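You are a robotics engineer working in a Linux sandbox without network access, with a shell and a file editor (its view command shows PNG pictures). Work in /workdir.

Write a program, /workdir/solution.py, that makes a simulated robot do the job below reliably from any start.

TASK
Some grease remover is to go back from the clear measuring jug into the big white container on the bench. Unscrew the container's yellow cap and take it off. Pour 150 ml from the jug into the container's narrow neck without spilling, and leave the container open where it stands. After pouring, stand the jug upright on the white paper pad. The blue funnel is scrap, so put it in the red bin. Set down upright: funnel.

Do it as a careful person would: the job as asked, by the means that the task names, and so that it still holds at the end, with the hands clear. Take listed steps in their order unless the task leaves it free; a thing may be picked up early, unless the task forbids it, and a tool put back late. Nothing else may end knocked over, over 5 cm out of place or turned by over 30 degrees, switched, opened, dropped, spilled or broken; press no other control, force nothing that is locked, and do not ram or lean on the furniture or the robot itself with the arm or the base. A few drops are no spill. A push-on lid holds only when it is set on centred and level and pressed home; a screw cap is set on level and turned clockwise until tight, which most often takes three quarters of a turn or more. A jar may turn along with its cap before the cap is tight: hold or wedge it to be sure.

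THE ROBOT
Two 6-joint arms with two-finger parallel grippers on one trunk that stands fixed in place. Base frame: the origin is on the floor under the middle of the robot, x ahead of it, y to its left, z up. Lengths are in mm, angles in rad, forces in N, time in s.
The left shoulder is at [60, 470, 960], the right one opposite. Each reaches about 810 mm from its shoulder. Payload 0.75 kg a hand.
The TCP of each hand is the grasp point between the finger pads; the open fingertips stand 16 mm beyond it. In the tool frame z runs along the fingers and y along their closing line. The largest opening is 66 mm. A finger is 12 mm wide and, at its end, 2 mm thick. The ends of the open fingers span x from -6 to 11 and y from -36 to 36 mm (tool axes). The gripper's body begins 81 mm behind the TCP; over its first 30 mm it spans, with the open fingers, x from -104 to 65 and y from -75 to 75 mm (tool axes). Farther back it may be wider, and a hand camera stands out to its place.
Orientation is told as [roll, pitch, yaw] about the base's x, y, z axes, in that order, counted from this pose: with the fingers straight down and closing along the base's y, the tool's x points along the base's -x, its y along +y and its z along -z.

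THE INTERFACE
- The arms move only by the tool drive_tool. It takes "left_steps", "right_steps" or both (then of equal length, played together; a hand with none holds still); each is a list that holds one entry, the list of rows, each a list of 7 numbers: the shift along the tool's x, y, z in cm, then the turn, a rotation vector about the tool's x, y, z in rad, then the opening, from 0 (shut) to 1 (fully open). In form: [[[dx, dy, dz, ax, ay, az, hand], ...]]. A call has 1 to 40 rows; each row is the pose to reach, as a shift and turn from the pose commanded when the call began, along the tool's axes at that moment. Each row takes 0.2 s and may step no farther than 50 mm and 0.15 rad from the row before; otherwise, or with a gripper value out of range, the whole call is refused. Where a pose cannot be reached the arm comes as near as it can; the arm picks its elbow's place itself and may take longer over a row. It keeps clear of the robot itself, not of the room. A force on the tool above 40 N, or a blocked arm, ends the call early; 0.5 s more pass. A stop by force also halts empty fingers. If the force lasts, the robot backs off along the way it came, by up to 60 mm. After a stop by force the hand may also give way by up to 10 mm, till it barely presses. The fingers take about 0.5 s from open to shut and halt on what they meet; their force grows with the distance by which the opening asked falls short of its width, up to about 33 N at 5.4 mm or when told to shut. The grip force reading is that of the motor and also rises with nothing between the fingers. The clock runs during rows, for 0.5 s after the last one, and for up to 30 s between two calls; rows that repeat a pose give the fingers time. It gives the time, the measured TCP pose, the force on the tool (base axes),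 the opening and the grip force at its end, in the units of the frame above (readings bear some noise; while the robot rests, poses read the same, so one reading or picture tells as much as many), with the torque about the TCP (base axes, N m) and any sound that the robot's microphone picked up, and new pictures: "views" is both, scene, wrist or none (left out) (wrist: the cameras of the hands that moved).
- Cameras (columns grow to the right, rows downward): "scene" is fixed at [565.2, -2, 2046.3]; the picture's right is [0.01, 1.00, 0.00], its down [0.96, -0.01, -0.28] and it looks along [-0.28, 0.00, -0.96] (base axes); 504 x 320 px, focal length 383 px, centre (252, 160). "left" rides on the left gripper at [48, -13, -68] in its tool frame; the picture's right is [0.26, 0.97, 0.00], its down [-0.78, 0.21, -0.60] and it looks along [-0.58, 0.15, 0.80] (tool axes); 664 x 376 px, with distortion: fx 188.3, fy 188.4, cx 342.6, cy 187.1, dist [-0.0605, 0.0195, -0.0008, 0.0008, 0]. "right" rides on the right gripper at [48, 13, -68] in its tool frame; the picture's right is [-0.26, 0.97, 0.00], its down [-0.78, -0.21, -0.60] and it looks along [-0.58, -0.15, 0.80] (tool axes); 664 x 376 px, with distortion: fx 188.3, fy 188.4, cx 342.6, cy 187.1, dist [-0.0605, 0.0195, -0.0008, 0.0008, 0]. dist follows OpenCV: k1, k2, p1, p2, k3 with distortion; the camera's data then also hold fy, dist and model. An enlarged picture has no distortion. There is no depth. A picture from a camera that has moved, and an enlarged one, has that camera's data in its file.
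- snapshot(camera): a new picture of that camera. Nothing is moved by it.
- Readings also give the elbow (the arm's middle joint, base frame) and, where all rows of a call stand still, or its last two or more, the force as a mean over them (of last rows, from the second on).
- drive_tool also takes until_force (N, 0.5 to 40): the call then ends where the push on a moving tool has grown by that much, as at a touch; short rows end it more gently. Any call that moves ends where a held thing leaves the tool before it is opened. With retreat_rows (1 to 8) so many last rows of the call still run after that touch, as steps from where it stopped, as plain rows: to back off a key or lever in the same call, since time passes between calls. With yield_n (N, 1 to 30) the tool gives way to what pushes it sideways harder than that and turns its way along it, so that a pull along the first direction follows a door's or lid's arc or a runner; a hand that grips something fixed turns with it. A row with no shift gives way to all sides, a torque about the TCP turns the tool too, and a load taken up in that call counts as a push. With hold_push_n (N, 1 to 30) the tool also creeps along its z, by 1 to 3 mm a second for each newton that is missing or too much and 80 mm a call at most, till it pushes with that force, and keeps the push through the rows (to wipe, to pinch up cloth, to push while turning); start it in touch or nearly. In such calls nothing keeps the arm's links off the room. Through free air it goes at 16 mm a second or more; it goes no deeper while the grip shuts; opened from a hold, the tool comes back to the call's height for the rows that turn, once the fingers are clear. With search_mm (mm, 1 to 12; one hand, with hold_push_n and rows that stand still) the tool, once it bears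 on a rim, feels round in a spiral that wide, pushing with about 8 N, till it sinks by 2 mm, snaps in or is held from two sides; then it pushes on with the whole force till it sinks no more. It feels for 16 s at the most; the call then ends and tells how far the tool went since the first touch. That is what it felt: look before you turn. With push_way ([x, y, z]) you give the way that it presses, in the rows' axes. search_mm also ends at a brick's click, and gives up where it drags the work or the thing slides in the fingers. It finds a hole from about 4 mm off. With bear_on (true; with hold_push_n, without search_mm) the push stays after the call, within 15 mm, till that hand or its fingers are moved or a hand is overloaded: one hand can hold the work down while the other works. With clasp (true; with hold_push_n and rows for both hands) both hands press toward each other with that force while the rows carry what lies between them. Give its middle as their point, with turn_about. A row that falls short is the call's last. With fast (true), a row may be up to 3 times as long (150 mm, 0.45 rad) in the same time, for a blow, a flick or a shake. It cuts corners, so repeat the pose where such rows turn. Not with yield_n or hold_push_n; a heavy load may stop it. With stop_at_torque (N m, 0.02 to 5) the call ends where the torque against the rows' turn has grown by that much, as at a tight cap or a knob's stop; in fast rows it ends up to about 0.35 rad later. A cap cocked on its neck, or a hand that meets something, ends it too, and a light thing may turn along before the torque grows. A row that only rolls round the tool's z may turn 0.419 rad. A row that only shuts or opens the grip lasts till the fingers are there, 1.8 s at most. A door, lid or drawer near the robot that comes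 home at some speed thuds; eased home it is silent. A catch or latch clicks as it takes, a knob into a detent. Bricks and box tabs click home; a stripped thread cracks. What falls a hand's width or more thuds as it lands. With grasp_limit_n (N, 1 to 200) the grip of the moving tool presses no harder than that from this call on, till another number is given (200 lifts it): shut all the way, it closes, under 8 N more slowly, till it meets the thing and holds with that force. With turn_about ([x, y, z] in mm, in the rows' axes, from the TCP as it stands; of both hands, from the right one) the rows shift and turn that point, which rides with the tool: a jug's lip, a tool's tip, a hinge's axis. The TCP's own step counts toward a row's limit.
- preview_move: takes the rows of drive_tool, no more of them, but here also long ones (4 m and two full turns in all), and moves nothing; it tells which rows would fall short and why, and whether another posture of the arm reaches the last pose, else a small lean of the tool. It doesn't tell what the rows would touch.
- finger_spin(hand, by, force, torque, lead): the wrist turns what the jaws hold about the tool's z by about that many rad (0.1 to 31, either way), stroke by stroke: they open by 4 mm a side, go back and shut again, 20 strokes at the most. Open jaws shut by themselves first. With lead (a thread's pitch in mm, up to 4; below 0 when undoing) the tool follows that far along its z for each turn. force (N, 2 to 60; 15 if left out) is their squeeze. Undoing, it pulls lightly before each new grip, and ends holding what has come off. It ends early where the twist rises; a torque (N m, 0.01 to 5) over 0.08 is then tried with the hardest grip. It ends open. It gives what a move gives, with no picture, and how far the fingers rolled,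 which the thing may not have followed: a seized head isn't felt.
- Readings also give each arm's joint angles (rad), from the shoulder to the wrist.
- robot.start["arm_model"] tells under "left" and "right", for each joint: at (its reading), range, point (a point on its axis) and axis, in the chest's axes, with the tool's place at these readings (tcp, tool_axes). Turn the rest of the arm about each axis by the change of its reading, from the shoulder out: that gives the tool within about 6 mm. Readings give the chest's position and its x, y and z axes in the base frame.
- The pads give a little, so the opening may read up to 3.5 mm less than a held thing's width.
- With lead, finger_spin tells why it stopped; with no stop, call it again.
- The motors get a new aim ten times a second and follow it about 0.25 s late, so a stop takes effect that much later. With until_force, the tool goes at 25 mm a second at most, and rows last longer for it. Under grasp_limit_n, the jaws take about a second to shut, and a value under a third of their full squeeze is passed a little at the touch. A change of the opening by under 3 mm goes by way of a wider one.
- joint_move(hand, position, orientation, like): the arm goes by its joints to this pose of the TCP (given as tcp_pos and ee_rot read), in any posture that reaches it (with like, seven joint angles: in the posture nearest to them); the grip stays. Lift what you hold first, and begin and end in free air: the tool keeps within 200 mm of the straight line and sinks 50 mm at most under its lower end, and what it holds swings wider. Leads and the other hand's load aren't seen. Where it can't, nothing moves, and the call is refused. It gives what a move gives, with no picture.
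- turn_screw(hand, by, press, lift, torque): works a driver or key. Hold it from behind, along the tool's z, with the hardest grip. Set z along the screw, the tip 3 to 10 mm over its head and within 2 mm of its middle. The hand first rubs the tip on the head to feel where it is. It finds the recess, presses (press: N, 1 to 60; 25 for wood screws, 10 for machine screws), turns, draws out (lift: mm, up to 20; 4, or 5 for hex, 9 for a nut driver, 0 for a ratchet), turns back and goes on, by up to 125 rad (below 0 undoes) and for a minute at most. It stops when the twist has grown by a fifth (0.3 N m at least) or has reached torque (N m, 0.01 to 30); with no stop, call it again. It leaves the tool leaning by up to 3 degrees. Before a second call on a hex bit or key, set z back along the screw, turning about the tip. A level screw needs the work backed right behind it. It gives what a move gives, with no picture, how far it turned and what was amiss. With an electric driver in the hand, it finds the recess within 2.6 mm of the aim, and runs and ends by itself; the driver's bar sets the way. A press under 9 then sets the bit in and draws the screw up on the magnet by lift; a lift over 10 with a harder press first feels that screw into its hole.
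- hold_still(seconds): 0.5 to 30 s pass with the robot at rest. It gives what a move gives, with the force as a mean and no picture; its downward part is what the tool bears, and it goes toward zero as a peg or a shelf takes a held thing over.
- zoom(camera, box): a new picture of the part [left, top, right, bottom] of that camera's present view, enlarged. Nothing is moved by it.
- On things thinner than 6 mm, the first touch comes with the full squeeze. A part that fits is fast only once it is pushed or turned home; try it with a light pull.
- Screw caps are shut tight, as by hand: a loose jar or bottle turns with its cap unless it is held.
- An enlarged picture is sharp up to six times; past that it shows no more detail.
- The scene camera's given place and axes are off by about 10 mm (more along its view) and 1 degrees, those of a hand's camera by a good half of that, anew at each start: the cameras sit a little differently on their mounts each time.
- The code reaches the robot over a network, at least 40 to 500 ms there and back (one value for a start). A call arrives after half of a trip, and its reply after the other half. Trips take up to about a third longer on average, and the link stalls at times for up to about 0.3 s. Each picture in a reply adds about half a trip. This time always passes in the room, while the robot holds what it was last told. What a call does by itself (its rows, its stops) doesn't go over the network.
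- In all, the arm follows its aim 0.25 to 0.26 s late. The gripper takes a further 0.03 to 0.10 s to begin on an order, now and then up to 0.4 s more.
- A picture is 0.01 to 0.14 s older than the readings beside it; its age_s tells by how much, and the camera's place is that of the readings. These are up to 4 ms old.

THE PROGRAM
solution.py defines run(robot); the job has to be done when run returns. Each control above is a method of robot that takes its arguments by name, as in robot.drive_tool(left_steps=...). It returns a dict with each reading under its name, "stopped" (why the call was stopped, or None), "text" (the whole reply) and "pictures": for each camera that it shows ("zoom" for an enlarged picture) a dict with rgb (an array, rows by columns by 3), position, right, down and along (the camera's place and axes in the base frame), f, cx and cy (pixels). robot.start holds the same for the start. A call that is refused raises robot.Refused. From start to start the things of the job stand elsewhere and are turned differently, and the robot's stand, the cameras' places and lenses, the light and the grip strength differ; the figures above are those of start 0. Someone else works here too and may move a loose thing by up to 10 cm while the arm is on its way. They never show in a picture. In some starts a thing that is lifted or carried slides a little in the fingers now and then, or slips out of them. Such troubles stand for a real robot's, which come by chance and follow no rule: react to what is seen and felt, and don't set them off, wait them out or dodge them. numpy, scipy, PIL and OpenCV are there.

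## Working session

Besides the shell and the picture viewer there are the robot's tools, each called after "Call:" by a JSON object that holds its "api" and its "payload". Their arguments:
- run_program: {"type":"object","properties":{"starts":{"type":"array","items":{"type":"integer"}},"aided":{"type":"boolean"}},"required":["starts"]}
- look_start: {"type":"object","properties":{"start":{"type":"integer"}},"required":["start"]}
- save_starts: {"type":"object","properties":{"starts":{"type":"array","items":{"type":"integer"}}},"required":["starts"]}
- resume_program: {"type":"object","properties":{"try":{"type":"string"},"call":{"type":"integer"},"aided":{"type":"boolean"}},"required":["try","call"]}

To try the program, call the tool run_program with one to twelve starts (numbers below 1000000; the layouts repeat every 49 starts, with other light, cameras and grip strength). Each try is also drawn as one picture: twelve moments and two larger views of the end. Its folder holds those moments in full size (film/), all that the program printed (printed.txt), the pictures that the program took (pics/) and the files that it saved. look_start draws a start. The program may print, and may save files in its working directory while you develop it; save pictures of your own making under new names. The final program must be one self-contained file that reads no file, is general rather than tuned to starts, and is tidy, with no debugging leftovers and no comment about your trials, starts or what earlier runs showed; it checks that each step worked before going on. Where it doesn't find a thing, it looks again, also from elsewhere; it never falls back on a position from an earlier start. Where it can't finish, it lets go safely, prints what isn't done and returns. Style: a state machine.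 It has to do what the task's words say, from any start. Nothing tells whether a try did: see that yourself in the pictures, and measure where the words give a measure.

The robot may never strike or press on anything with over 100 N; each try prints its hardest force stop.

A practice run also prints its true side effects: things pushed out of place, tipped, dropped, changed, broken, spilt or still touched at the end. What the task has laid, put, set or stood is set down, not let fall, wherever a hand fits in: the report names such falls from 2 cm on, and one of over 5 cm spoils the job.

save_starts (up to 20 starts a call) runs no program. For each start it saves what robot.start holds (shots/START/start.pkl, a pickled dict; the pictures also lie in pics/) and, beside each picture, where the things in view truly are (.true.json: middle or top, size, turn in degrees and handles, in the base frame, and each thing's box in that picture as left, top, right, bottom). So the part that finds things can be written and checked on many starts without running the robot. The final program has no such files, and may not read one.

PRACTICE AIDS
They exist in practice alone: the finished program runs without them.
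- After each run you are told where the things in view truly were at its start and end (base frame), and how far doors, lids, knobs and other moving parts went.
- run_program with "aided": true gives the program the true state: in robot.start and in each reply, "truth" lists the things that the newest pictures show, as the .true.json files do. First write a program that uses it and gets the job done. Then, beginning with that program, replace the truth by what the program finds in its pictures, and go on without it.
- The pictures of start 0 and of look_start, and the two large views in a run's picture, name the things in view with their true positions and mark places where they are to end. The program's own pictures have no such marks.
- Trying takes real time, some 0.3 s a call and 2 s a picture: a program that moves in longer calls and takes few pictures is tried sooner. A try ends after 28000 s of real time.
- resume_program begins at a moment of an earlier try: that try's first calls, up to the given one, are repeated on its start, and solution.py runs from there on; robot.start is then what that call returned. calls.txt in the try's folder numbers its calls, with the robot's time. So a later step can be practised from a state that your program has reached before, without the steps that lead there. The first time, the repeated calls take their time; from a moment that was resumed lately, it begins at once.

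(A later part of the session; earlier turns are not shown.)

```bash
cd /workdir; cat src/a_base.py src/b_jug.py src/c_vision.py
```

```text
"""Pours 150 ml from the measuring jug back into the container, then puts the jug and the funnel away.

The overhead camera finds the things and the hand cameras refine each grasp, both by fitting outlines of known
shapes. One hand holds the container while the other unscrews the cap. The right hand pours while the left
hand's camera watches the neck, the lip and the liquid from the side. Lengths are in mm, angles in rad.
"""
import copy
import itertools
import math
from typing import NamedTuple

import cv2
import numpy as np
from scipy.optimize import brentq
from scipy.spatial.transform import Rotation

AMOUNT = 150.0
BENCH = 800.0
CAP_SEAT, MOUTH_HEIGHT, PAD_TOP, BIN_FLOOR = 264.0, 266.0, 9.0, 4.0
UP = np.array([0.0, 0.0, 1.0])
OTHER = {"left": "right", "right": "left"}
RANDOM = np.random.default_rng(0)


class Setback(Exception):
    """A step did not work; the state machine looks again and tries anew."""


# ---------------------------------------------------------------- geometry

def unit(v):
    return np.asarray(v, float) / np.linalg.norm(v)


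def rotz(a):
    c, s = math.cos(a), math.sin(a)
    return np.array([[c, -s, 0], [s, c, 0], [0, 0, 1.0]])


def roty(a):
    c, s = math.cos(a), math.sin(a)
    return np.array([[c, 0, s], [0, 1.0, 0], [-s, 0, c]])


def turn(vector):
    return cv2.Rodrigues(np.asarray(vector, float))[0]


def rotvec(R):
    return Rotation.from_matrix(R).as_rotvec()


def heading(a):
    return np.array([math.cos(a), math.sin(a), 0.0])


def wrap(a):
    return (a + math.pi) % (2 * math.pi) - math.pi


def pose(p, R=np.eye(3)):
    T = np.eye(4)
    T[:3, :3], T[:3, 3] = R, p
    return T


def inverse(T):
    return pose(-T[:3, 3] @ T[:3, :3], T[:3, :3].T)


def carry(T, points):
    return np.asarray(points, float) @ T[:3, :3].T + T[:3, 3]


def yaw_of(T):
    return math.atan2(T[1, 0], T[0, 0])


def tilt_of(T):
    return math.acos(min(1.0, T[2, 2]))


def apart(A, B):
    return float(np.linalg.norm(A[:3, 3] - B[:3, 3]))


def twist(A, B):
    return float(np.linalg.norm(rotvec(A[:3, :3].T @ B[:3, :3])))


def shifted(T, by):
    return pose(T[:3, 3] + by, T[:3, :3])


def backed(T, distance):
    return shifted(T, -distance * T[:3, 2])


def swung(T, centre, vector):
    """T turned about a point by a rotation vector, both in the base frame."""
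    R = turn(vector)
    return pose(centre + R @ (T[:3, 3] - centre), R @ T[:3, :3])


def moved(T, x, pivot):
    """T shifted by x[:3] and turned by x[3:6] about its own point pivot."""
    return shifted(swung(T, carry(T, pivot), x[3:6]), x[:3])


def blend(A, B, t):
    return pose(A[:3, 3] + t * (B[:3, 3] - A[:3, 3]), A[:3, :3] @ turn(t * rotvec(A[:3, :3].T @ B[:3, :3])))


def line(*corners):
    """Poses close together on straight lines through the corners."""
    poses = [corners[0]]
    for A, B in zip(corners, corners[1:]):
        n = max(1, math.ceil(apart(A, B) / 25), math.ceil(twist(A, B) / 0.15))
        poses += [blend(A, B, (i + 1) / n) for i in range(n)]
    return poses


def ring(r, z, n=48):
    a = np.arange(n) * 2 * math.pi / n
    return np.stack([r * np.cos(a), r * np.sin(a), np.full(n, float(z))], 1)


def box(xs, ys, zs):
    return np.array([[x, y, z] for z in zs for x in xs for y in ys], float)


# ---------------------------------------------------------------- kinematics

R_DOWN = np.diag([-1.0, 1.0, -1.0])
SHOULDER = {"left": np.array([60.0, 470.0, 960.0]), "right": np.array([60.0, -470.0, 960.0])}
MIRROR = {"left": np.array([-1.0, 1, 1, -1, 1, -1]), "right": np.ones(6)}
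UPPER, FORE, HAND, CRANK = 305.9, 300.0, 199.7, 0.196
Q_LO = np.array([-3.054, -1.815, 0.035, -3.054, -1.832, -3.054])
Q_HI = np.array([3.054, 1.221, 3.106, 3.054, 2.199, 3.054])
PARK = np.array([-0.7, -0.45, 1.7, 0.0, 1.7, 0.0])
LENS = {"left": np.array([48.0, -13.0, -68.0]), "right": np.array([48.0, 13.0, -68.0])}


def tool(p, azimuth, dip):
    """Fingers that point along azimuth and dip below the level, close level and have the camera underneath."""
    return pose(p, rotz(azimuth) @ roty(dip - math.pi / 2) @ R_DOWN)


def gaze(side, eye, target, aside=0.0):
    """The tool's pose that has its camera at eye and the target in the picture, clear of the fingers."""
    d = unit(target - eye)
    R = tool(eye, math.atan2(d[1], d[0]) + aside, 0.2 - math.asin(d[2]))[:3, :3]
    return pose(eye - R @ LENS[side], R)


def hinges(angles, i, j):
    R = np.tile(np.eye(3), (len(angles), 1, 1))
    R[:, i, i] = R[:, j, j] = np.cos(angles)
    R[:, j, i], R[:, i, j] = np.sin(angles), -np.sin(angles)
    return R


def chain(side, Q):
    """Elbows, wrists and tool poses for rows of joint angles."""
    q = (np.atleast_2d(Q) * MIRROR[side]).T
    base = hinges(q[0], 0, 1)
    elbow = SHOULDER[side] + (base @ hinges(q[1] + CRANK, 2, 0))[:, :, 2] * UPPER
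    fore = base @ hinges(q[1] + q[2], 2, 0)
    wrist = elbow + fore[:, :, 2] * FORE
    T = np.tile(np.eye(4), (len(wrist), 1, 1))
    T[:, :3, :3] = fore @ hinges(q[3], 0, 1) @ hinges(q[4], 2, 0) @ hinges(q[5], 0, 1)
    T[:, :3, 3] = wrist + T[:, :3, 2] * HAND
    return elbow, wrist, T


def outreach(Q):
    """How far the wrist stays from the upright axis of the shoulder, near which the arm loses its way."""
    return (UPPER * np.sin(Q[:, 1] + CRANK) + FORE * np.sin(Q[:, 1] + Q[:, 2])).min()


def fk(side, q):
    return chain(side, q)[2][0]


def ik(side, T):
    w = T[:3, 3] - T[:3, 2] * HAND - SHOULDER[side]
    c = (w @ w - UPPER ** 2 - FORE ** 2) / (2 * UPPER * FORE)
    if abs(c) > 0.99:
        return []
    bend = math.acos(c)
    q0 = math.atan2(w[1], w[0])
    q1 = math.atan2(math.hypot(w[0], w[1]), w[2]) - math.atan2(FORE * math.sin(bend), UPPER + FORE * c) - CRANK
    W = (rotz(q0) @ roty(q1 + bend + CRANK)).T @ T[:3, :3]
    both = (np.array([q0, q1, bend + CRANK, math.atan2(s * W[1, 2], s * W[0, 2]), s * math.acos(max(-1, min(1, W[2, 2]))),
                      math.atan2(s * W[2, 1], -s * W[2, 0])]) * MIRROR[side] for s in (1, -1))
    return [q for q in both if np.all(q > Q_LO + 0.04) and np.all(q < Q_HI - 0.04)]


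def trace(side, poses, near):
    """Joint angles along the poses, each in the posture nearest to the one before; None if out of reach."""
    Q = []
    for T in poses:
        options = ik(side, T)
        if not options:
            return None
        near = min(options, key=lambda q: np.abs(q - near).sum())
        Q.append(near)
    return np.array(Q)


def traces(side, poses):
    """The joint paths along the poses, one for each posture of the wrist."""
    return [Q for Q in (trace(side, poses, q) for q in ik(side, poses[0])) if Q is not None]


def resampled(side, Q, stride, swing):
    """The joint path in even steps, none of which takes the tool farther than stride or a joint than swing."""
    fine = np.vstack([np.linspace(a, b, int(np.abs(b - a).max() / 0.04) + 2)[:-1] for a, b in zip(Q, Q[1:])] + [Q[-1]])
    T = chain(side, fine)[2]
    spin = np.linalg.norm(np.diff(T[:, :3, :3], axis=0), axis=(1, 2)) / math.sqrt(2)
    size = np.max([np.linalg.norm(np.diff(T[:, :3, 3], axis=0), axis=1) / stride, spin / swing,
                   (np.abs(np.diff(fine, axis=0)) / np.maximum(swing, [0, 0, 0, 0.11, 0, 0.11])).max(1)], axis=0)
    s = np.append(0, np.cumsum(size + 1e-9))
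    even = np.linspace(0, s[-1], math.ceil(s[-1]) + 1)
    return np.stack([np.interp(even, s, joint) for joint in fine.T], 1)


# ---------------------------------------------------------------- the jug and its liquid

JUG_LIP = np.array([-70.0, 0.0, 144.0])
JUG_MIDDLE = np.array([0.0, 0.0, 70.0])
JUG_FLOOR, RISE_PER_ML = 4.6, 0.13
MARK_HEIGHTS = (37.7, 52.8, 67.3, 81.4, 95.1, 108.4, 121.3)


def jug_wall(z):
    return 50.1 + 0.067 * z


def jug_rim(n=96):
    a = np.linspace(-math.pi, math.pi, n, endpoint=False)
    spout = np.exp(-(a / math.radians(17.5)) ** 2)
    r = 58.6 + 11.4 * spout
    return np.stack([-r * np.cos(a), r * np.sin(a), 144.5 - 0.5 * spout], 1)


def jug_marks():
    """For each mark of the scale four points along it, then a short stroke across its end."""
    points = []
    for k, z in enumerate(MARK_HEIGHTS):
        first, last = -110.5, -100.5 if k % 2 else -93.0
        a = np.radians([*np.linspace(first + 1, last - 1, 4), first, first])
        h = z + np.array([0, 0, 0, 0, -0.3, 0.3])
        points.append(np.stack([jug_wall(h) * np.cos(a), jug_wall(h) * np.sin(a), h], 1))
    return np.vstack(points)


JUG = np.vstack([jug_rim(), ring(jug_wall(1.5), 1.5), ring(jug_wall(110), 110), jug_marks()])
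SLICES = np.linspace(JUG_FLOOR, 144, 141)[:-1] + (144 - JUG_FLOOR) / 280


def volume(level, slope):
    """Millilitres below a surface that cuts the jug's axis at level and rises by slope toward the spout."""
    r = 48.3 + 0.0635 * SLICES
    d = np.clip((SLICES - level) / (max(slope, 0.02) * r), -1, 1)
    return (r * r * (np.arccos(d) - d * np.sqrt(1 - d * d))).sum() * (144 - JUG_FLOOR) / 140e3


def brim_volume(tilt):
    return volume(JUG_LIP[2] + (JUG_LIP[0] + 1) * math.tan(tilt), math.tan(tilt))


def brim_tilt(ml):
    return brentq(lambda tilt: brim_volume(tilt) - np.clip(ml, 20, 900), 0.2, 1.45)


def liquid(ml, up, n=64):
    """The corners of the liquid in the jug's frame: a ring on the floor, then the ring of the surface."""
    g = np.array([up[0], up[1], 0.0]) / up[2]
    level = brentq(lambda z: volume(z, np.linalg.norm(g)) - max(ml, 5), -600, 300, xtol=1e-6)
    e = ring(1, 0, n)
    room = level - JUG_FLOOR - 48.3 * (e @ g)
    low = e * 48.3 + UP * JUG_FLOOR
    top = low + np.clip(room / (1 + 0.058 * (e @ g)), 0, 139)[:, None] * (e * 0.058 + UP)
    dry = np.minimum(room, 0)[:, None] * g / max(g @ g, 1e-9)
    return np.vstack([low + dry, top + dry])


def pour_pose(lip, azimuth, tilt):
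    """The jug's pose with its lip at that place, pouring toward azimuth."""
    R = rotz(azimuth + math.pi) @ roty(-tilt)
    return pose(np.array(lip, float) - R @ JUG_LIP, R)


# ---------------------------------------------------------------- pictures and outline fitting

def camera_pose(picture):
    u, _, vt = np.linalg.svd(np.array([picture["right"], picture["down"], picture["along"]], float).T)
    return pose(picture["position"], u @ vt)


def grey_gains(rgb):
    """Gains that take the camera's colour cast out of what is nearly grey."""
    px = rgb.reshape(-1, 3).astype(np.float32)
    px = px[(px.min(1) > 60) & (px.max(1) < 240) & (np.ptp(px, axis=1) < 0.25 * px.max(1))]
    return np.median(px[:, 1:2] / px, axis=0) if len(px) else np.ones(3, np.float32)


def sample(image, uv):
    uv = np.asarray(uv, np.float32) - 0.5
    return cv2.remap(image, uv[..., 0], uv[..., 1], cv2.INTER_LINEAR, borderMode=cv2.BORDER_REPLICATE)


class View:
    """A picture taken from the camera pose T, with its feature maps."""

    def __init__(self, picture, T, gains):
        self.p, self.R = T[:3, 3], T[:3, :3]
        self.f = np.array([picture["f"], picture.get("fy", picture["f"])], float)
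        self.c = np.array([picture["cx"], picture["cy"]], float)
        self.dist = np.array(picture.get("dist", np.zeros(5)), float)
        self.size = np.array(picture["rgb"].shape[1::-1])
        self.image = cv2.GaussianBlur(picture["rgb"].astype(np.float32), (0, 0), 0.6) * gains
        self.maps = {}

    def project(self, points):
        X = (np.asarray(points, float) - self.p) @ self.R
        x = X[..., :2] / np.maximum(X[..., 2:], 5)
        if self.dist.any():
            r2 = np.minimum((x ** 2).sum(-1, keepdims=True), 6)
            x = x * (1 + self.dist[0] * r2 + self.dist[1] * r2 ** 2)
        return x * self.f + self.c

    def inside(self, uv):
        return np.all((uv > 2) & (uv < self.size - 2), axis=-1)

    def map(self, kind):
        if kind not in self.maps:
            r, g, b = cv2.split(self.image)
            total = (r + g + b) / 3 + 25
            recipes = {
                "yellow": lambda: np.clip((np.minimum(r, g) - b) / total / 0.45, 0, 1),
                "brown": lambda: np.clip((r / 2 + g / 2 - b) / total / 0.2, -0.2, 1),
                "liquid": lambda: 0.35 * self.map("brown") - 0.9 * np.log(b + 25),
                "blue": lambda: np.clip((b - r) / total / 0.5, 0, 1),
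                "red": lambda: np.clip((r - np.maximum(g, b)) / total / 0.5, 0, 1),
                "tick": lambda: np.clip((r - g) / total / 0.25, -0.3, 1),
                "tick end": lambda: self.map("tick"),
                "glint": lambda: np.clip(total - cv2.medianBlur(total, 5), 0, 20) / 12,
                "white": lambda: np.log(np.minimum(np.minimum(r, g), b) + 25) * 2,
                "dark": lambda: -np.log(total) * 2,
                "edge": lambda: self.image,
                "faint": lambda: self.image,
            }
            self.maps[kind] = recipes[kind]().astype(np.float32)
        return self.maps[kind]


def hull(uv, first=0):
    """The convex outline of picture points, as pairs of their numbers."""
    i = cv2.convexHull(uv.astype(np.float32), returnPoints=False)[:, 0] + first
    return np.stack([i, np.roll(i, -1)], 1)


def strand(n, first=0, closed=False):
    i = np.arange(n) + first
    return np.stack([i, np.roll(i, -1)], 1)[:n if closed else n - 1]


def within(c, outline, margin=-0.7):
    d = np.roll(outline, -1, axis=0) - outline
    n = np.stack([d[:, 1], -d[:, 0]], 1) / (np.linalg.norm(d, axis=1)[:, None] + 1e-9)
    return (c @ n.T - (outline * n).sum(1)).max(1) < margin


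def probes(uv, segments, spacing=3.0):
    """Points spread evenly over the segments: the segment of each, its share of the way along, and its normal."""
    d = uv[segments[:, 1]] - uv[segments[:, 0]]
    size = np.linalg.norm(d, axis=1) + 1e-9
    end = np.cumsum(size)
    count = int(np.clip(end[-1] / spacing, min(len(segments), 12), 160))
    s = (np.arange(count) + 0.5) * end[-1] / count
    k = np.searchsorted(end, s)
    return segments[k], (1 - (end[k] - s) / size[k])[:, None], np.stack([d[k, 1], -d[k, 0]], 1) / size[k, None]


def feel(view, kind, c, n, reach):
    """Looks along the normals n from the points c for a feature; gives its offset and how clear it is."""
    blur = max(1.0, reach / 5)
    o = np.arange(-reach - 3 * blur, reach + 3 * blur + 0.01, 0.5)
    along = np.stack([-n[:, 1], n[:, 0]], 1)
    across = o[None, :, None] * n[:, None]
    profile = sum(sample(view.map(kind), (c + k * along)[:, None] + across) for k in (-2, -1, 0, 1, 2)) / 5
    k = np.arange(-int(6 * blur), int(6 * blur) + 1) * 0.5 / blur
    if kind in ("tick", "glint"):
        kernel = (1 - (k / 1.4) ** 2) * np.exp(-(k / 1.4) ** 2 / 2)
        kernel = kernel - kernel.mean()
        kernel = kernel / kernel[kernel > 0].sum() * 2 * blur ** 0.5
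    else:
        kernel = -k * np.exp(-k ** 2 / 2)
        kernel = kernel / kernel[kernel > 0].sum()
    response = cv2.filter2D(profile, -1, kernel[None].astype(np.float32), borderType=cv2.BORDER_REPLICATE)
    if kind == "tick end":
        response = 2 * np.abs(response)
    if kind in ("edge", "faint"):
        response = np.linalg.norm(response, axis=2) / (profile.mean((1, 2))[:, None] + 25) * (2.5 if kind == "edge" else 5)
    before, here, after, o = response[:, :-2], response[:, 1:-1], response[:, 2:], o[1:-1]
    strength = np.minimum(here, 0.6 + 0.1 * here) * ((here >= before) & (here >= after) & (np.abs(o) <= reach))
    peak = np.arange(len(c)), (strength * np.exp(-(o / reach) ** 2 / 2)).argmax(1)
    bend = np.maximum(2 * here - before - after, 1e-6)[peak]
    return o[peak[1]] + 0.25 * np.clip((after - before)[peak] / bend, -1, 1), np.clip(strength[peak] / 0.15 - 0.5, 0, 1)


def fit(view, model, x0, spread, reaches, start=None, covers=()):
    """Varies x till the curves of the model lie on the picture's features; x0 and spread are the prior.

    The model is (points(x), curves(uv, reach), weights); covers are outlines of what stands in front.
    Gives the weighted share of the curves that was found, and x.
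    """
    points, curves, weights = model
    x0, spread = np.array(x0, float), np.array(spread, float)
    x = np.array(x0 if start is None else start, float)
    free = np.flatnonzero(spread > 0)
    for reach in reaches:
        uv = view.project(points(x))
        parts = []
        for name, kind, segments, *fronts in curves(uv, reach):
            if len(segments):
                seg, t, n = probes(uv, segments)
                c = uv[seg[:, 0]] * (1 - t) + uv[seg[:, 1]] * t
                shown = np.all([view.inside(c)] + [~within(c, o) for o in fronts] + [~within(c, o, 3) for o in covers], axis=0)
                if shown.any():
                    seg, t, n, c = seg[shown], t[shown], n[shown], c[shown]
                    offset, clear = feel(view, kind, c, n, reach)
                    share = np.full(len(c), 1 / max(len(c), 0.4 * len(shown)))
                    parts.append((seg, t, n, (c * n).sum(1) + offset, clear, share, np.full(len(c), name)))
        if not parts:
            return 0.0, x
        seg, t, n, goal, clear, share, names = (np.concatenate(a) for a in zip(*parts))

        def at(p):
            q = view.project(points(p))
            return ((q[seg[:, 0]] * (1 - t) + q[seg[:, 1]] * t) * n).sum(1)

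        now = at(x)
        J = np.stack([(at(x + 1e-3 * np.diag(spread)[i]) - now) / 1e-3 for i in free], 1)
        step = np.zeros(len(free))
        for _ in range(6):
            miss = goal - now - J @ step
            w = clear / (1 + (miss / max(0.6, reach / 4)) ** 2) * min(1.0, 100 / len(miss)) / max(0.5, reach / 5) ** 2
            step = np.linalg.solve(J.T @ (J * w[:, None]) + np.eye(len(free)), J.T @ (w * (goal - now)) - (x - x0)[free] / spread[free])
        x[free] += step * spread[free]
    found = share * clear * (np.abs(goal - at(x)) < 1.3)
    return sum(w * found[names == name].sum() for name, w in weights.items()) / sum(weights.values()), x


def best_fit(view, model, x0, spread, tries, reaches=(24, 16, 10, 6, 4, 3, 2), covers=()):
    """The best of several fits that begin at scattered values, and of some more that begin round the best of those."""
    def merit(found):
        return found[0] - 0.008 * np.sum(((found[1] - x0) / np.maximum(spread, 1e-6)) ** 2)

    scatter = RANDOM.normal(size=(tries, len(x0))) * spread * np.linspace(0, 1, tries)[:, None] ** 0.5
    first = max((fit(view, model, x0, spread, reaches, x0 + s, covers) for s in scatter), key=merit)
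    more = [fit(view, model, x0, spread, reaches[-6:], first[1] + 0.4 * s, covers) for s in scatter[::-1][:tries // 2]]
    return max([first] + more, key=merit)
```

```bash
cd /workdir; cat src/d_things.py src/h_eyes.py
```

```text
# ---------------------------------------------------------------- the shapes of the things

def rounded(half_x, half_y, r, z, front=np.inf):
    """A rectangle with round corners, cut off at x = front."""
    a = (np.arange(4)[:, None] + np.linspace(0, 1, 6)) * math.pi / 2
    signs = np.array([[1, 1], [-1, 1], [-1, -1], [1, -1]])[:, None]
    xy = (np.stack([np.cos(a), np.sin(a)], -1) * r + signs * [half_x - r, half_y - r]).reshape(-1, 2)
    return np.column_stack([np.minimum(xy[:, 0], front), xy[:, 1], np.full(24, float(z))])


def ball(centre, r):
    return np.vstack([ring(math.cos(a), math.sin(a), 12) for a in (-0.9, -0.45, 0, 0.45, 0.9)] + [UP, -UP]) * r + centre


def octagon(y, across):
    """A part of an arm's base on the robot's stand."""
    return carry(pose([60, y, 839], rotz(math.pi / 8)), ring(across / 2 / math.cos(math.pi / 8), 0, 8))


class Shape:
    """Convex parts and lines in a thing's own frame, whose origin lies at its foot, on its axis.

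    Each part is (name, feature, points, form, weight). The forms are "solid" (an outline that other solid
    parts may hide), "clear" (an outline that nothing hides), "loop" and "line".
    """

    def __init__(self, *parts):
        self.parts = parts
        self.points = np.vstack([part[2] for part in parts])
        self.first = np.cumsum([0] + [len(part[2]) for part in parts])
        self.weights = {part[0]: part[4] for part in parts}
        self.afloat = np.concatenate([np.full(len(part[2]), part[0] == "level") for part in parts])[:, None] * UP * RISE_PER_ML

    def curves(self, uv, reach):
        lines = [hull(uv[k:k + len(points)], k) if form in ("solid", "clear") else strand(len(points), k, form == "loop")
                 for (_, _, points, form, _), k in zip(self.parts, self.first)]
        solids = [s for s, part in zip(lines, self.parts) if part[3] == "solid"]
        return [(name, kind, s, *(uv[o[:, 0]] for o in solids if o is not s and form == "solid"))
                for s, (name, kind, _, form, _) in zip(lines, self.parts)]


CAP = np.vstack([ring(23.6, 0), ring(23.6, 20), ring(22.2, 22)])
CANISTER = (
    ("belly", "edge", np.vstack([rounded(92, 64, 34, 20), rounded(92, 64, 34, 127)]), "solid", 0.5),
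    ("chest", "edge", np.vstack([rounded(92, 64, 34, 127, 25.5), rounded(92, 64, 34, 216, 25.5),
                                 rounded(81, 53, 30, 230, 25.5), rounded(58, 30, 20, 244, 25.5)]), "solid", 0.5),
    ("step", "faint", np.array([[25.5, -62, 221], [26.5, -40, 242], [33.5, -20, 245],
                                [33.5, 20, 245], [26.5, 40, 242], [25.5, 62, 221]]), "line", 0.5),
    ("bar", "faint", np.vstack([ball([77, 0, 140], 12), ball([77, 0, 222], 12)]), "clear", 0.3),
    ("bow", "faint", np.vstack([ball([45, 0, 232], 11.5), ball([71, 0, 230], 11.5)]), "clear", 0.5))
HANDLE = (("bow", "faint", box((58, 90), (-10.3, 10.3), (140,)), "clear", 0.7),
          ("bar", "faint", box((89.5, 98.5), (-10.3, 10.3), (37, 133)), "clear", 0.7))
CONE = ("cone", "blue", np.vstack([ring(57.5, 0), ring(57.5, 4.2), ring(8.3, 67, 12)]), "solid", 1)
BIN_FOOT, BIN_TOP = box((-69.5, 69.5), (-113, 111), (0,)), box((-72.5, 72.5), (-113, 113), (122.5,))
BIN = np.vstack([BIN_FOOT, BIN_TOP])
SHAPES = {
    "container": Shape(("cap", "yellow", CAP + UP * CAP_SEAT, "clear", 1), *CANISTER),
    "open container": Shape(("mouth", "dark", ring(20.8, MOUTH_HEIGHT), "clear", 1), *CANISTER),
    "container's end": Shape(("cap", "yellow", CAP + UP * CAP_SEAT, "clear", 1), *CANISTER[:2], (*CANISTER[3][:4], 1)),
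    "container's top": Shape(("mouth", "faint", ring(21, MOUTH_HEIGHT), "loop", 1),
                             ("neck", "white", np.vstack([ring(21, MOUTH_HEIGHT), ring(21.5, 252)]), "solid", 1),
                             ("shoulder", "white", np.vstack([rounded(92, 63, 34, 127, 25.5), rounded(92, 63, 34, 217, 25.5),
                                                              rounded(82, 53, 30, 226, 25.5), ring(21.5, 247)]), "solid", 1)),
    "cap": Shape(("cap", "yellow", CAP, "clear", 1)),
    "jug": Shape(("level", "edge", ring(50.3, JUG_FLOOR), "loop", 1), ("rim", "glint", jug_rim(), "loop", 1.5),
                 ("wall", "faint", np.vstack([ring(50, 1), ring(58.6, 144)]), "clear", 0.5), *HANDLE),
    "pad": Shape(("sheet", "white", box((-74, 74), (-52.5, 52.5), (PAD_TOP,)), "clear", 1)),
    "funnel's cone": Shape(CONE),
    "funnel": Shape(CONE,
                    ("tab", "blue", np.vstack([ring(11.4, 1, 16) + [66.5, 0, 0], box((50,), (-11.4, 11.4), (1,))]), "solid", 0.5),
                    ("spout", "edge", np.vstack([ring(8.3, 67, 12), ring(4.5, 123, 12)]), "clear", 0.3)),
    "bin": Shape(("tray", "red", np.vstack([BIN_FOOT, box((-71.3, 71.3), (-114, 112), (74,))]), "solid", 1),
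                 ("back", "red", BIN[BIN[:, 1] > 0], "solid", 0.7), ("near side", "red", BIN[BIN[:, 0] < 0], "solid", 0.5),
                 ("far side", "red", BIN[BIN[:, 0] > 0], "solid", 0.5), ("rim", "faint", BIN_TOP[[0, 1, 3, 2]], "line", 0.6)),
    "bin's front": Shape(("walls", "red", BIN, "clear", 1),
                         ("floor", "faint", box((-68, 68), (-30, 110.5), (BIN_FLOOR,))[[0, 1, 3, 2]], "line", 0.5),
                         ("label", "white", box((-52, 52), (-116,), (34, 58)), "clear", 1)),
}
STAND = Shape(("plate", "dark", box((-240, 178), (-602, 602), (775, 830)), "clear", 1),
              ("mast", "white", ring(43.5, 838) + [-205, 0, 0], "clear", 0.3),
              ("left foot", "white", octagon(470, 201)[[0, 7, 6, 5, 4]], "line", 0.3),
              ("left post", "dark", octagon(470, 121)[[0, 7, 6, 5]], "line", 0.3),
              ("right foot", "white", octagon(-470, 201)[[3, 2, 1, 0, 7]], "line", 0.3),
              ("right post", "dark", octagon(-470, 121)[[2, 1, 0, 7]], "line", 0.3))
NECK = np.vstack([ring(21, 0), ring(21.3, -8)])
FINGER = np.array([[2.5, 30.9, 11.2], [2.5, 32.9, 11.2], [11.4, 30.9, 11.4], [11.2, 32.9, 11.3],
                   [-8.6, 33.8, -20], [-7, 44.2, -20], [18.2, 33, -20], [18, 46.6, -21]])


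def fingers(width):
    """The ends of both fingers in the tool's frame."""
    one = FINGER - [0, 33 - width / 2, 0]
    return np.array([one, one * [1, -1, 1]])


def finger_model(T):
    def curves(uv, reach):
        outlines = {k: hull(uv[k:k + 8], k) for k in (0, 8)}
        return [(k, "dark", outline[(outline < k + 4).any(1)]) for k, outline in outlines.items()]
    return lambda x: carry(T @ moved(np.eye(4), x, LENS["left"]), np.vstack(fingers(66))), curves, {0: 1, 8: 1}


def shape_model(name, T, pivot):
    shape = SHAPES[name]
    return lambda x: carry(moved(T, x, pivot), shape.points + shape.afloat * x[6]), shape.curves, shape.weights


def neck_model(T):
    def curves(uv, reach):
        side = hull(uv)
        return [("mouth", "edge", strand(48, 0, True)), ("sides", "edge", side[(side < 48).sum(1) == 1])]
    return lambda x: carry(moved(T, x, np.zeros(3)), NECK), curves, {"mouth": 1, "sides": 0.5}


def jug_model(J, eye, up=None):
    """The jug seen from the side; x[6] is what it holds.

    Without up it stands on the level and is seen from higher up, where the liquid's far edge and the handle show well.
    """
    handle = Shape(*HANDLE)
    low = len(JUG)
    marks = 192 + 6 * np.arange(7)[:, None]
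    near = ring(1, 0, 64) @ unit(carry(inverse(J), eye) * [1, 1, 0]) > 0.17
    weights = {"liquid": 1, "level": 1, "rim": 1, "marks": 1, "ends": 0.3, "wall": 1, "far": 0.3}
    if up is None:
        weights.update(handle.weights, liquid=2.5, level=0.3, far=0)

    def points(x):
        K = moved(J, x, JUG_MIDDLE)
        return carry(K, np.vstack([JUG, liquid(x[6], UP if up is None else up @ K[:3, :3]), handle.points]))

    def curves(uv, reach):
        surface = strand(64, low + 64, True)
        body, wall = hull(uv[low:low + 128], low), hull(uv[96:192], 96)
        found = [(10, "rim", "glint", strand(96, 0, True)), (10, "marks", "tick", (marks[:, None] + strand(4)).reshape(-1, 2)),
                 (6, "ends", "tick end", marks + [4, 5]), (4, "wall", "edge", wall[(wall < 144).any(1)])]
        if up is None:
            found += [(99, "liquid", "liquid", body), (4, "level", "glint", surface[near])]
            found += [(6, name, kind, s + low + 128) for name, kind, s in handle.curves(uv[low + 128:], reach)]
        else:
            found += [(99, "liquid", "liquid", body[(body < low + 64).any(1)]), (4, "far", "edge", surface[~near]),
                      (99, "level", "liquid", surface[near & np.roll(near, -1)])]
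        return [curve for widest, *curve in found if reach <= widest]
    return points, curves, weights


class Look(NamedTuple):
    """How a thing shows from above: a patch of one colour at some height, and where on the bench to seek it."""
    colour: str
    height: float
    inner: float
    outer: float
    frame: float
    area: tuple
    yaws: np.ndarray
    good: float


ALL_ROUND = np.radians(np.arange(0, 360, 12))
LOOKS = {
    "container": Look("yellow", 282, 20, 28, 130, (160, 560, -220, 280), ALL_ROUND, 0.45),
    "open container": Look("dark", MOUTH_HEIGHT, 15, 26, 130, (160, 560, -220, 280), ALL_ROUND, 0.45),
    "cap": Look("yellow", 20, 20, 28, 70, (160, 700, -560, 560), np.zeros(1), 0.5),
    "jug": Look("brown", 30, 48, 62, 135, (170, 760, -620, 60), ALL_ROUND, 0.46),
    "pad": Look("white", PAD_TOP, 45, 88, 120, (250, 760, -620, 0), ALL_ROUND[:15], 0.66),
    "funnel": Look("blue", 15, 50, 70, 100, (170, 690, -200, 540), ALL_ROUND, 0.42),
    "bin": Look("red", 60, 80, 140, 170, (300, 740, -200, 240), np.radians([-12, 0, 12]), 0.36),
}


def disc(radius, size):
    return (np.hypot(*np.mgrid[-size:size + 1, -size:size + 1]) <= radius).astype(np.float32)


def spots(view, name, count):
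    """The likeliest places of a thing: patches of its colour and size that stand out from what is round them."""
    look = LOOKS[name]
    x, y = np.meshgrid(np.arange(40.0, 880, 4), np.arange(-760.0, 700, 4), indexing="ij")
    grid = np.stack([x, y, np.full(x.shape, BENCH + look.height)], -1)
    uv = view.project(grid)
    flat = sample(view.map(look.colour), uv)
    size = int(look.outer / 4) + 3
    middle, rest = disc(look.inner / 4, size), disc(size, size) - disc(look.outer / 4, size)
    sector = np.floor(np.arctan2(*np.mgrid[-size:size + 1, -size:size + 1]) * 4 / math.pi) % 8

    def by_sectors(image, band):
        return np.sort([cv2.filter2D(image, -1, band * (sector == k) / band[sector == k].sum()) for k in range(8)], axis=0)

    around = by_sectors(flat, rest)[-2] if look.colour in ("white", "dark") else cv2.filter2D(flat, -1, rest / rest.sum())
    score = cv2.filter2D(flat, -1, middle / middle.sum()) - around
    if name == "container":
        score += cv2.filter2D(sample(view.map("white"), uv), -1, rest / rest.sum())
    if name == "jug":  # a liquid that mirrors the light is pale, but still has a sharp round edge and is plain around
        edges = np.minimum(np.hypot(*np.gradient(sample(view.map("liquid"), uv))), 0.12)
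        score += 12 * (by_sectors(edges, disc(14, size) - disc(11, size))[1] - by_sectors(edges, rest)[3])
    x0, x1, y0, y1 = look.area
    score[~((x > x0) & (x < x1) & (y > y0) & (y < y1) & view.inside(uv))] = -np.inf
    found = []
    while len(found) < count and np.isfinite(score.max()):
        found.append(grid.reshape(-1, 3)[score.argmax()])
        score[np.linalg.norm(grid - found[-1], axis=-1) < 70] = -np.inf
    return [pose(p - UP * look.height) for p in found]


def locate(view, name, guess, yaws, covers, ml):
    """Fits a thing near the guessed pose, at the same height and tilt; a jug holds about ml. Gives the score and the pose."""
    shape, look = SHAPES[name], LOOKS[name]
    base, anchor = guess[:3, 3], carry(guess, UP * look.height)
    ray = unit(anchor - view.p)

    def points(x):
        return (shape.points + shape.afloat * x[4]) @ (rotz(x[3]) @ guess[:3, :3]).T + base + [x[0], x[1], 0] + ray * x[2]

    def attempt(near, yaw, reaches):
        x0, spread = [*near[:2], 0, yaw, ml], [15, 15, 8, 0.15, 30 * shape.afloat.any()]
        return fit(view, (points, shape.curves, shape.weights), x0, spread, reaches, covers=covers)

    scatter = RANDOM.normal(0, look.inner / 3, (30 + 50 * shape.afloat.any(), 2))
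    first = max((attempt(x, yaws[k % len(yaws)], (16, 10, 5, 3)) for k, x in enumerate(scatter)), key=lambda a: a[0])[1]
    score, x = max((attempt(first, yaw, (10, 6, 4, 3, 2)) for yaw in (*yaws, first[3])), key=lambda a: a[0])
    sight = anchor + [x[0], x[1], 0] + ray * x[2] - view.p
    return score, pose(base + view.p + sight * (anchor[2] - view.p[2]) / sight[2] - anchor, rotz(x[3]) @ guess[:3, :3])


# ---------------------------------------------------------------- looking

HIDDEN_BY = {"pad": ("jug",), "bin": ("container", "funnel"), "bin's front": ("funnel",)}
HAND_PARTS = [box((-37, 67), (-76, 76), (-70, -105)), box((-115, 40), (-38, 38), (-100, -200))]


class Eyes:
    """The three cameras. Those on the hands are set right by the fingers, the overhead one by the robot's stand."""

    def __init__(self, link):
        self.link, self.room = link, link.room
        self.lenses = dict(link.readings["pictures"])
        self.gains = {camera: grey_gains(picture["rgb"]) for camera, picture in self.lenses.items()}
        self.overview = self.lenses["scene"]
        self.mounts = {"scene": self.overhead_mount(), **{side: self.hand_mount(side) for side in OTHER}}

    def overhead_mount(self):
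        C = camera_pose(self.overview)
        model = lambda x: carry(moved(np.eye(4), x, C[:3, 3]), STAND.points), STAND.curves, STAND.weights
        score, x = best_fit(View(self.overview, C, self.gains["scene"]), model, np.zeros(6), [8, 8, 12, 0.015, 0.015, 0.015], 120,
                            (16, 10, 6, 4, 3, 2))
        return inverse(moved(np.eye(4), x * (score > 0.3), C[:3, 3])) @ C

    def hand_mount(self, side):
        T, C = self.link.tool_pose(side), camera_pose(self.lenses[side])
        view = View(self.lenses[side], C, self.gains[side])
        score, x = best_fit(view, finger_model(T), np.zeros(6), [6, 6, 6, 0.01, 0.01, 0.01], 16)
        return inverse(T @ moved(np.eye(4), x * (score > 0.6), LENS["left"])) @ C

    def view(self, camera, picture):
        carrier = np.eye(4) if camera == "scene" else fk(camera, self.room.joints[camera])
        return View(picture, carrier @ self.mounts[camera], self.gains[camera])

    def snapshot(self, camera):
        return self.view(camera, self.link.call("snapshot", camera=camera)["pictures"][camera])

    def look_over(self):
        self.overview = self.link.call("snapshot", camera="scene")["pictures"]["scene"]

    def zoom(self, camera, point, radius):
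        wide = self.view(camera, self.lenses[camera])
        uv = wide.project(point + radius * np.vstack([wide.R.T[:2], -wide.R.T[:2]]))
        low = np.clip(uv.min(0), 0, wide.size - 24)
        frame = [round(edge) for edge in (*low, *np.clip(uv.max(0), low + 24, wide.size))]
        return self.view(camera, self.link.call("zoom", camera=camera, box=frame)["pictures"]["zoom"])

    def covers(self, camera, view, name):
        """The outlines of what may hide the thing: fingers, hands and forearms, and what stands on it or beside it."""
        solids = []
        for side in OTHER if camera == "scene" else [camera]:
            elbow, wrist, T = (a[0] for a in chain(side, self.room.joints[side]))
            width = self.link.readings[side + "_width"]
            roots = [box((-22, 25), (sign * width / 2, sign * (width / 2 + 26)), (-50,)) for sign in (1, -1)]
            solids += [carry(T, np.vstack(finger)) for finger in zip(fingers(width), roots)]
            if camera == "scene":
                solids += [carry(T, part) for part in HAND_PARTS] + [np.vstack([ball(wrist, 42), ball(elbow, 42)])]
        solids += [carry(T, SHAPES[thing].points) for thing, T in self.room.poses().items() if thing in HIDDEN_BY.get(name, ())]
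        return [uv[hull(uv)[:, 0]] for uv in map(view.project, solids)]

    def examine(self, camera, name, guess, yaws=None):
        """Enlarges the place of the guess and fits the thing there; again, if it lies off the middle."""
        look = LOOKS[name]
        for _ in range(2):
            view = self.zoom(camera, carry(guess, UP * look.height), look.frame)
            score, T = locate(view, name, guess, look.yaws if yaws is None else yaws, self.covers(camera, view, name), self.room.ml)
            if apart(T, guess) < 25 or score < 0.7 * look.good:
                break
            guess = T
        return score, T

    def find(self, camera, shapes, known=None):
        """The shape in which a thing shows, and its pose, or None. It is sought first where it was, then all over the picture."""
        def guesses():
            yield from [] if known is None else [known]
            view = self.view(camera, self.overview) if camera == "scene" else self.snapshot(camera)
            yield from itertools.chain(*zip(*(spots(view, shape, 4) for shape in shapes)))

        lead, found = 0.0, None
        for guess in guesses():
            for shape in shapes:
                score, T = self.examine(camera, shape, guess)
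                if score - LOOKS[shape].good > lead:
                    lead, found = score - LOOKS[shape].good, (shape, T)
            if lead > 0.1:
                break
        return found

    def refine(self, side, name, guess, pivot, radius, reach=14.0, sway=0.05):
        """The score and the pose of a thing as the hand's camera sees it, about reach from the guess at most."""
        view = self.zoom(side, carry(guess, pivot), radius)
        spread = [reach] * 3 + [sway, sway, sway * (name != "cap"), 30 * (name == "jug")]
        score, x = best_fit(view, shape_model(name, guess, pivot), [0] * 6 + [self.room.ml], spread, round(2 * reach),
                            (40, 24, 16, 10, 6, 4, 3, 2), self.covers(side, view, name))
        return score, moved(guess, x, pivot)

    def gauge(self, guess, reach):
        """The score, the pose and the content of the standing jug, as the right camera sees it from the side."""
        view = self.zoom("right", carry(guess, [22, 0, 70]), 90 + 2 * reach)
        spread = [reach] * 3 + [0.015 + reach / 500] * 2 + [0.05, 35]
        score, x = best_fit(view, jug_model(guess, view.p), [0] * 6 + [self.room.ml], spread, round(2 * reach),
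                            (40, 24, 16, 10, 10, 6, 6, 4, 3, 2), self.covers("right", view, "jug"))
        return score, moved(guess, x, JUG_MIDDLE), x[6]

    def bare(self, points):
        """For points of the bench: was all round them plain, and as bright as most of it, in the last overview?"""
        view = self.view("scene", self.overview)
        uv = view.project(points[:, None] + np.vstack([ring(r, 0, 16) for r in (8, 20, 32, 44)]))
        colours = np.log(sample(cv2.blur(view.image, (2, 2)), uv) + 25)
        level = np.median(colours, axis=(1, 2))
        return (np.ptp(colours, axis=1).max(1) < 0.25) & view.inside(uv).all(1) & (level > np.percentile(level, 75) - 0.35)
```

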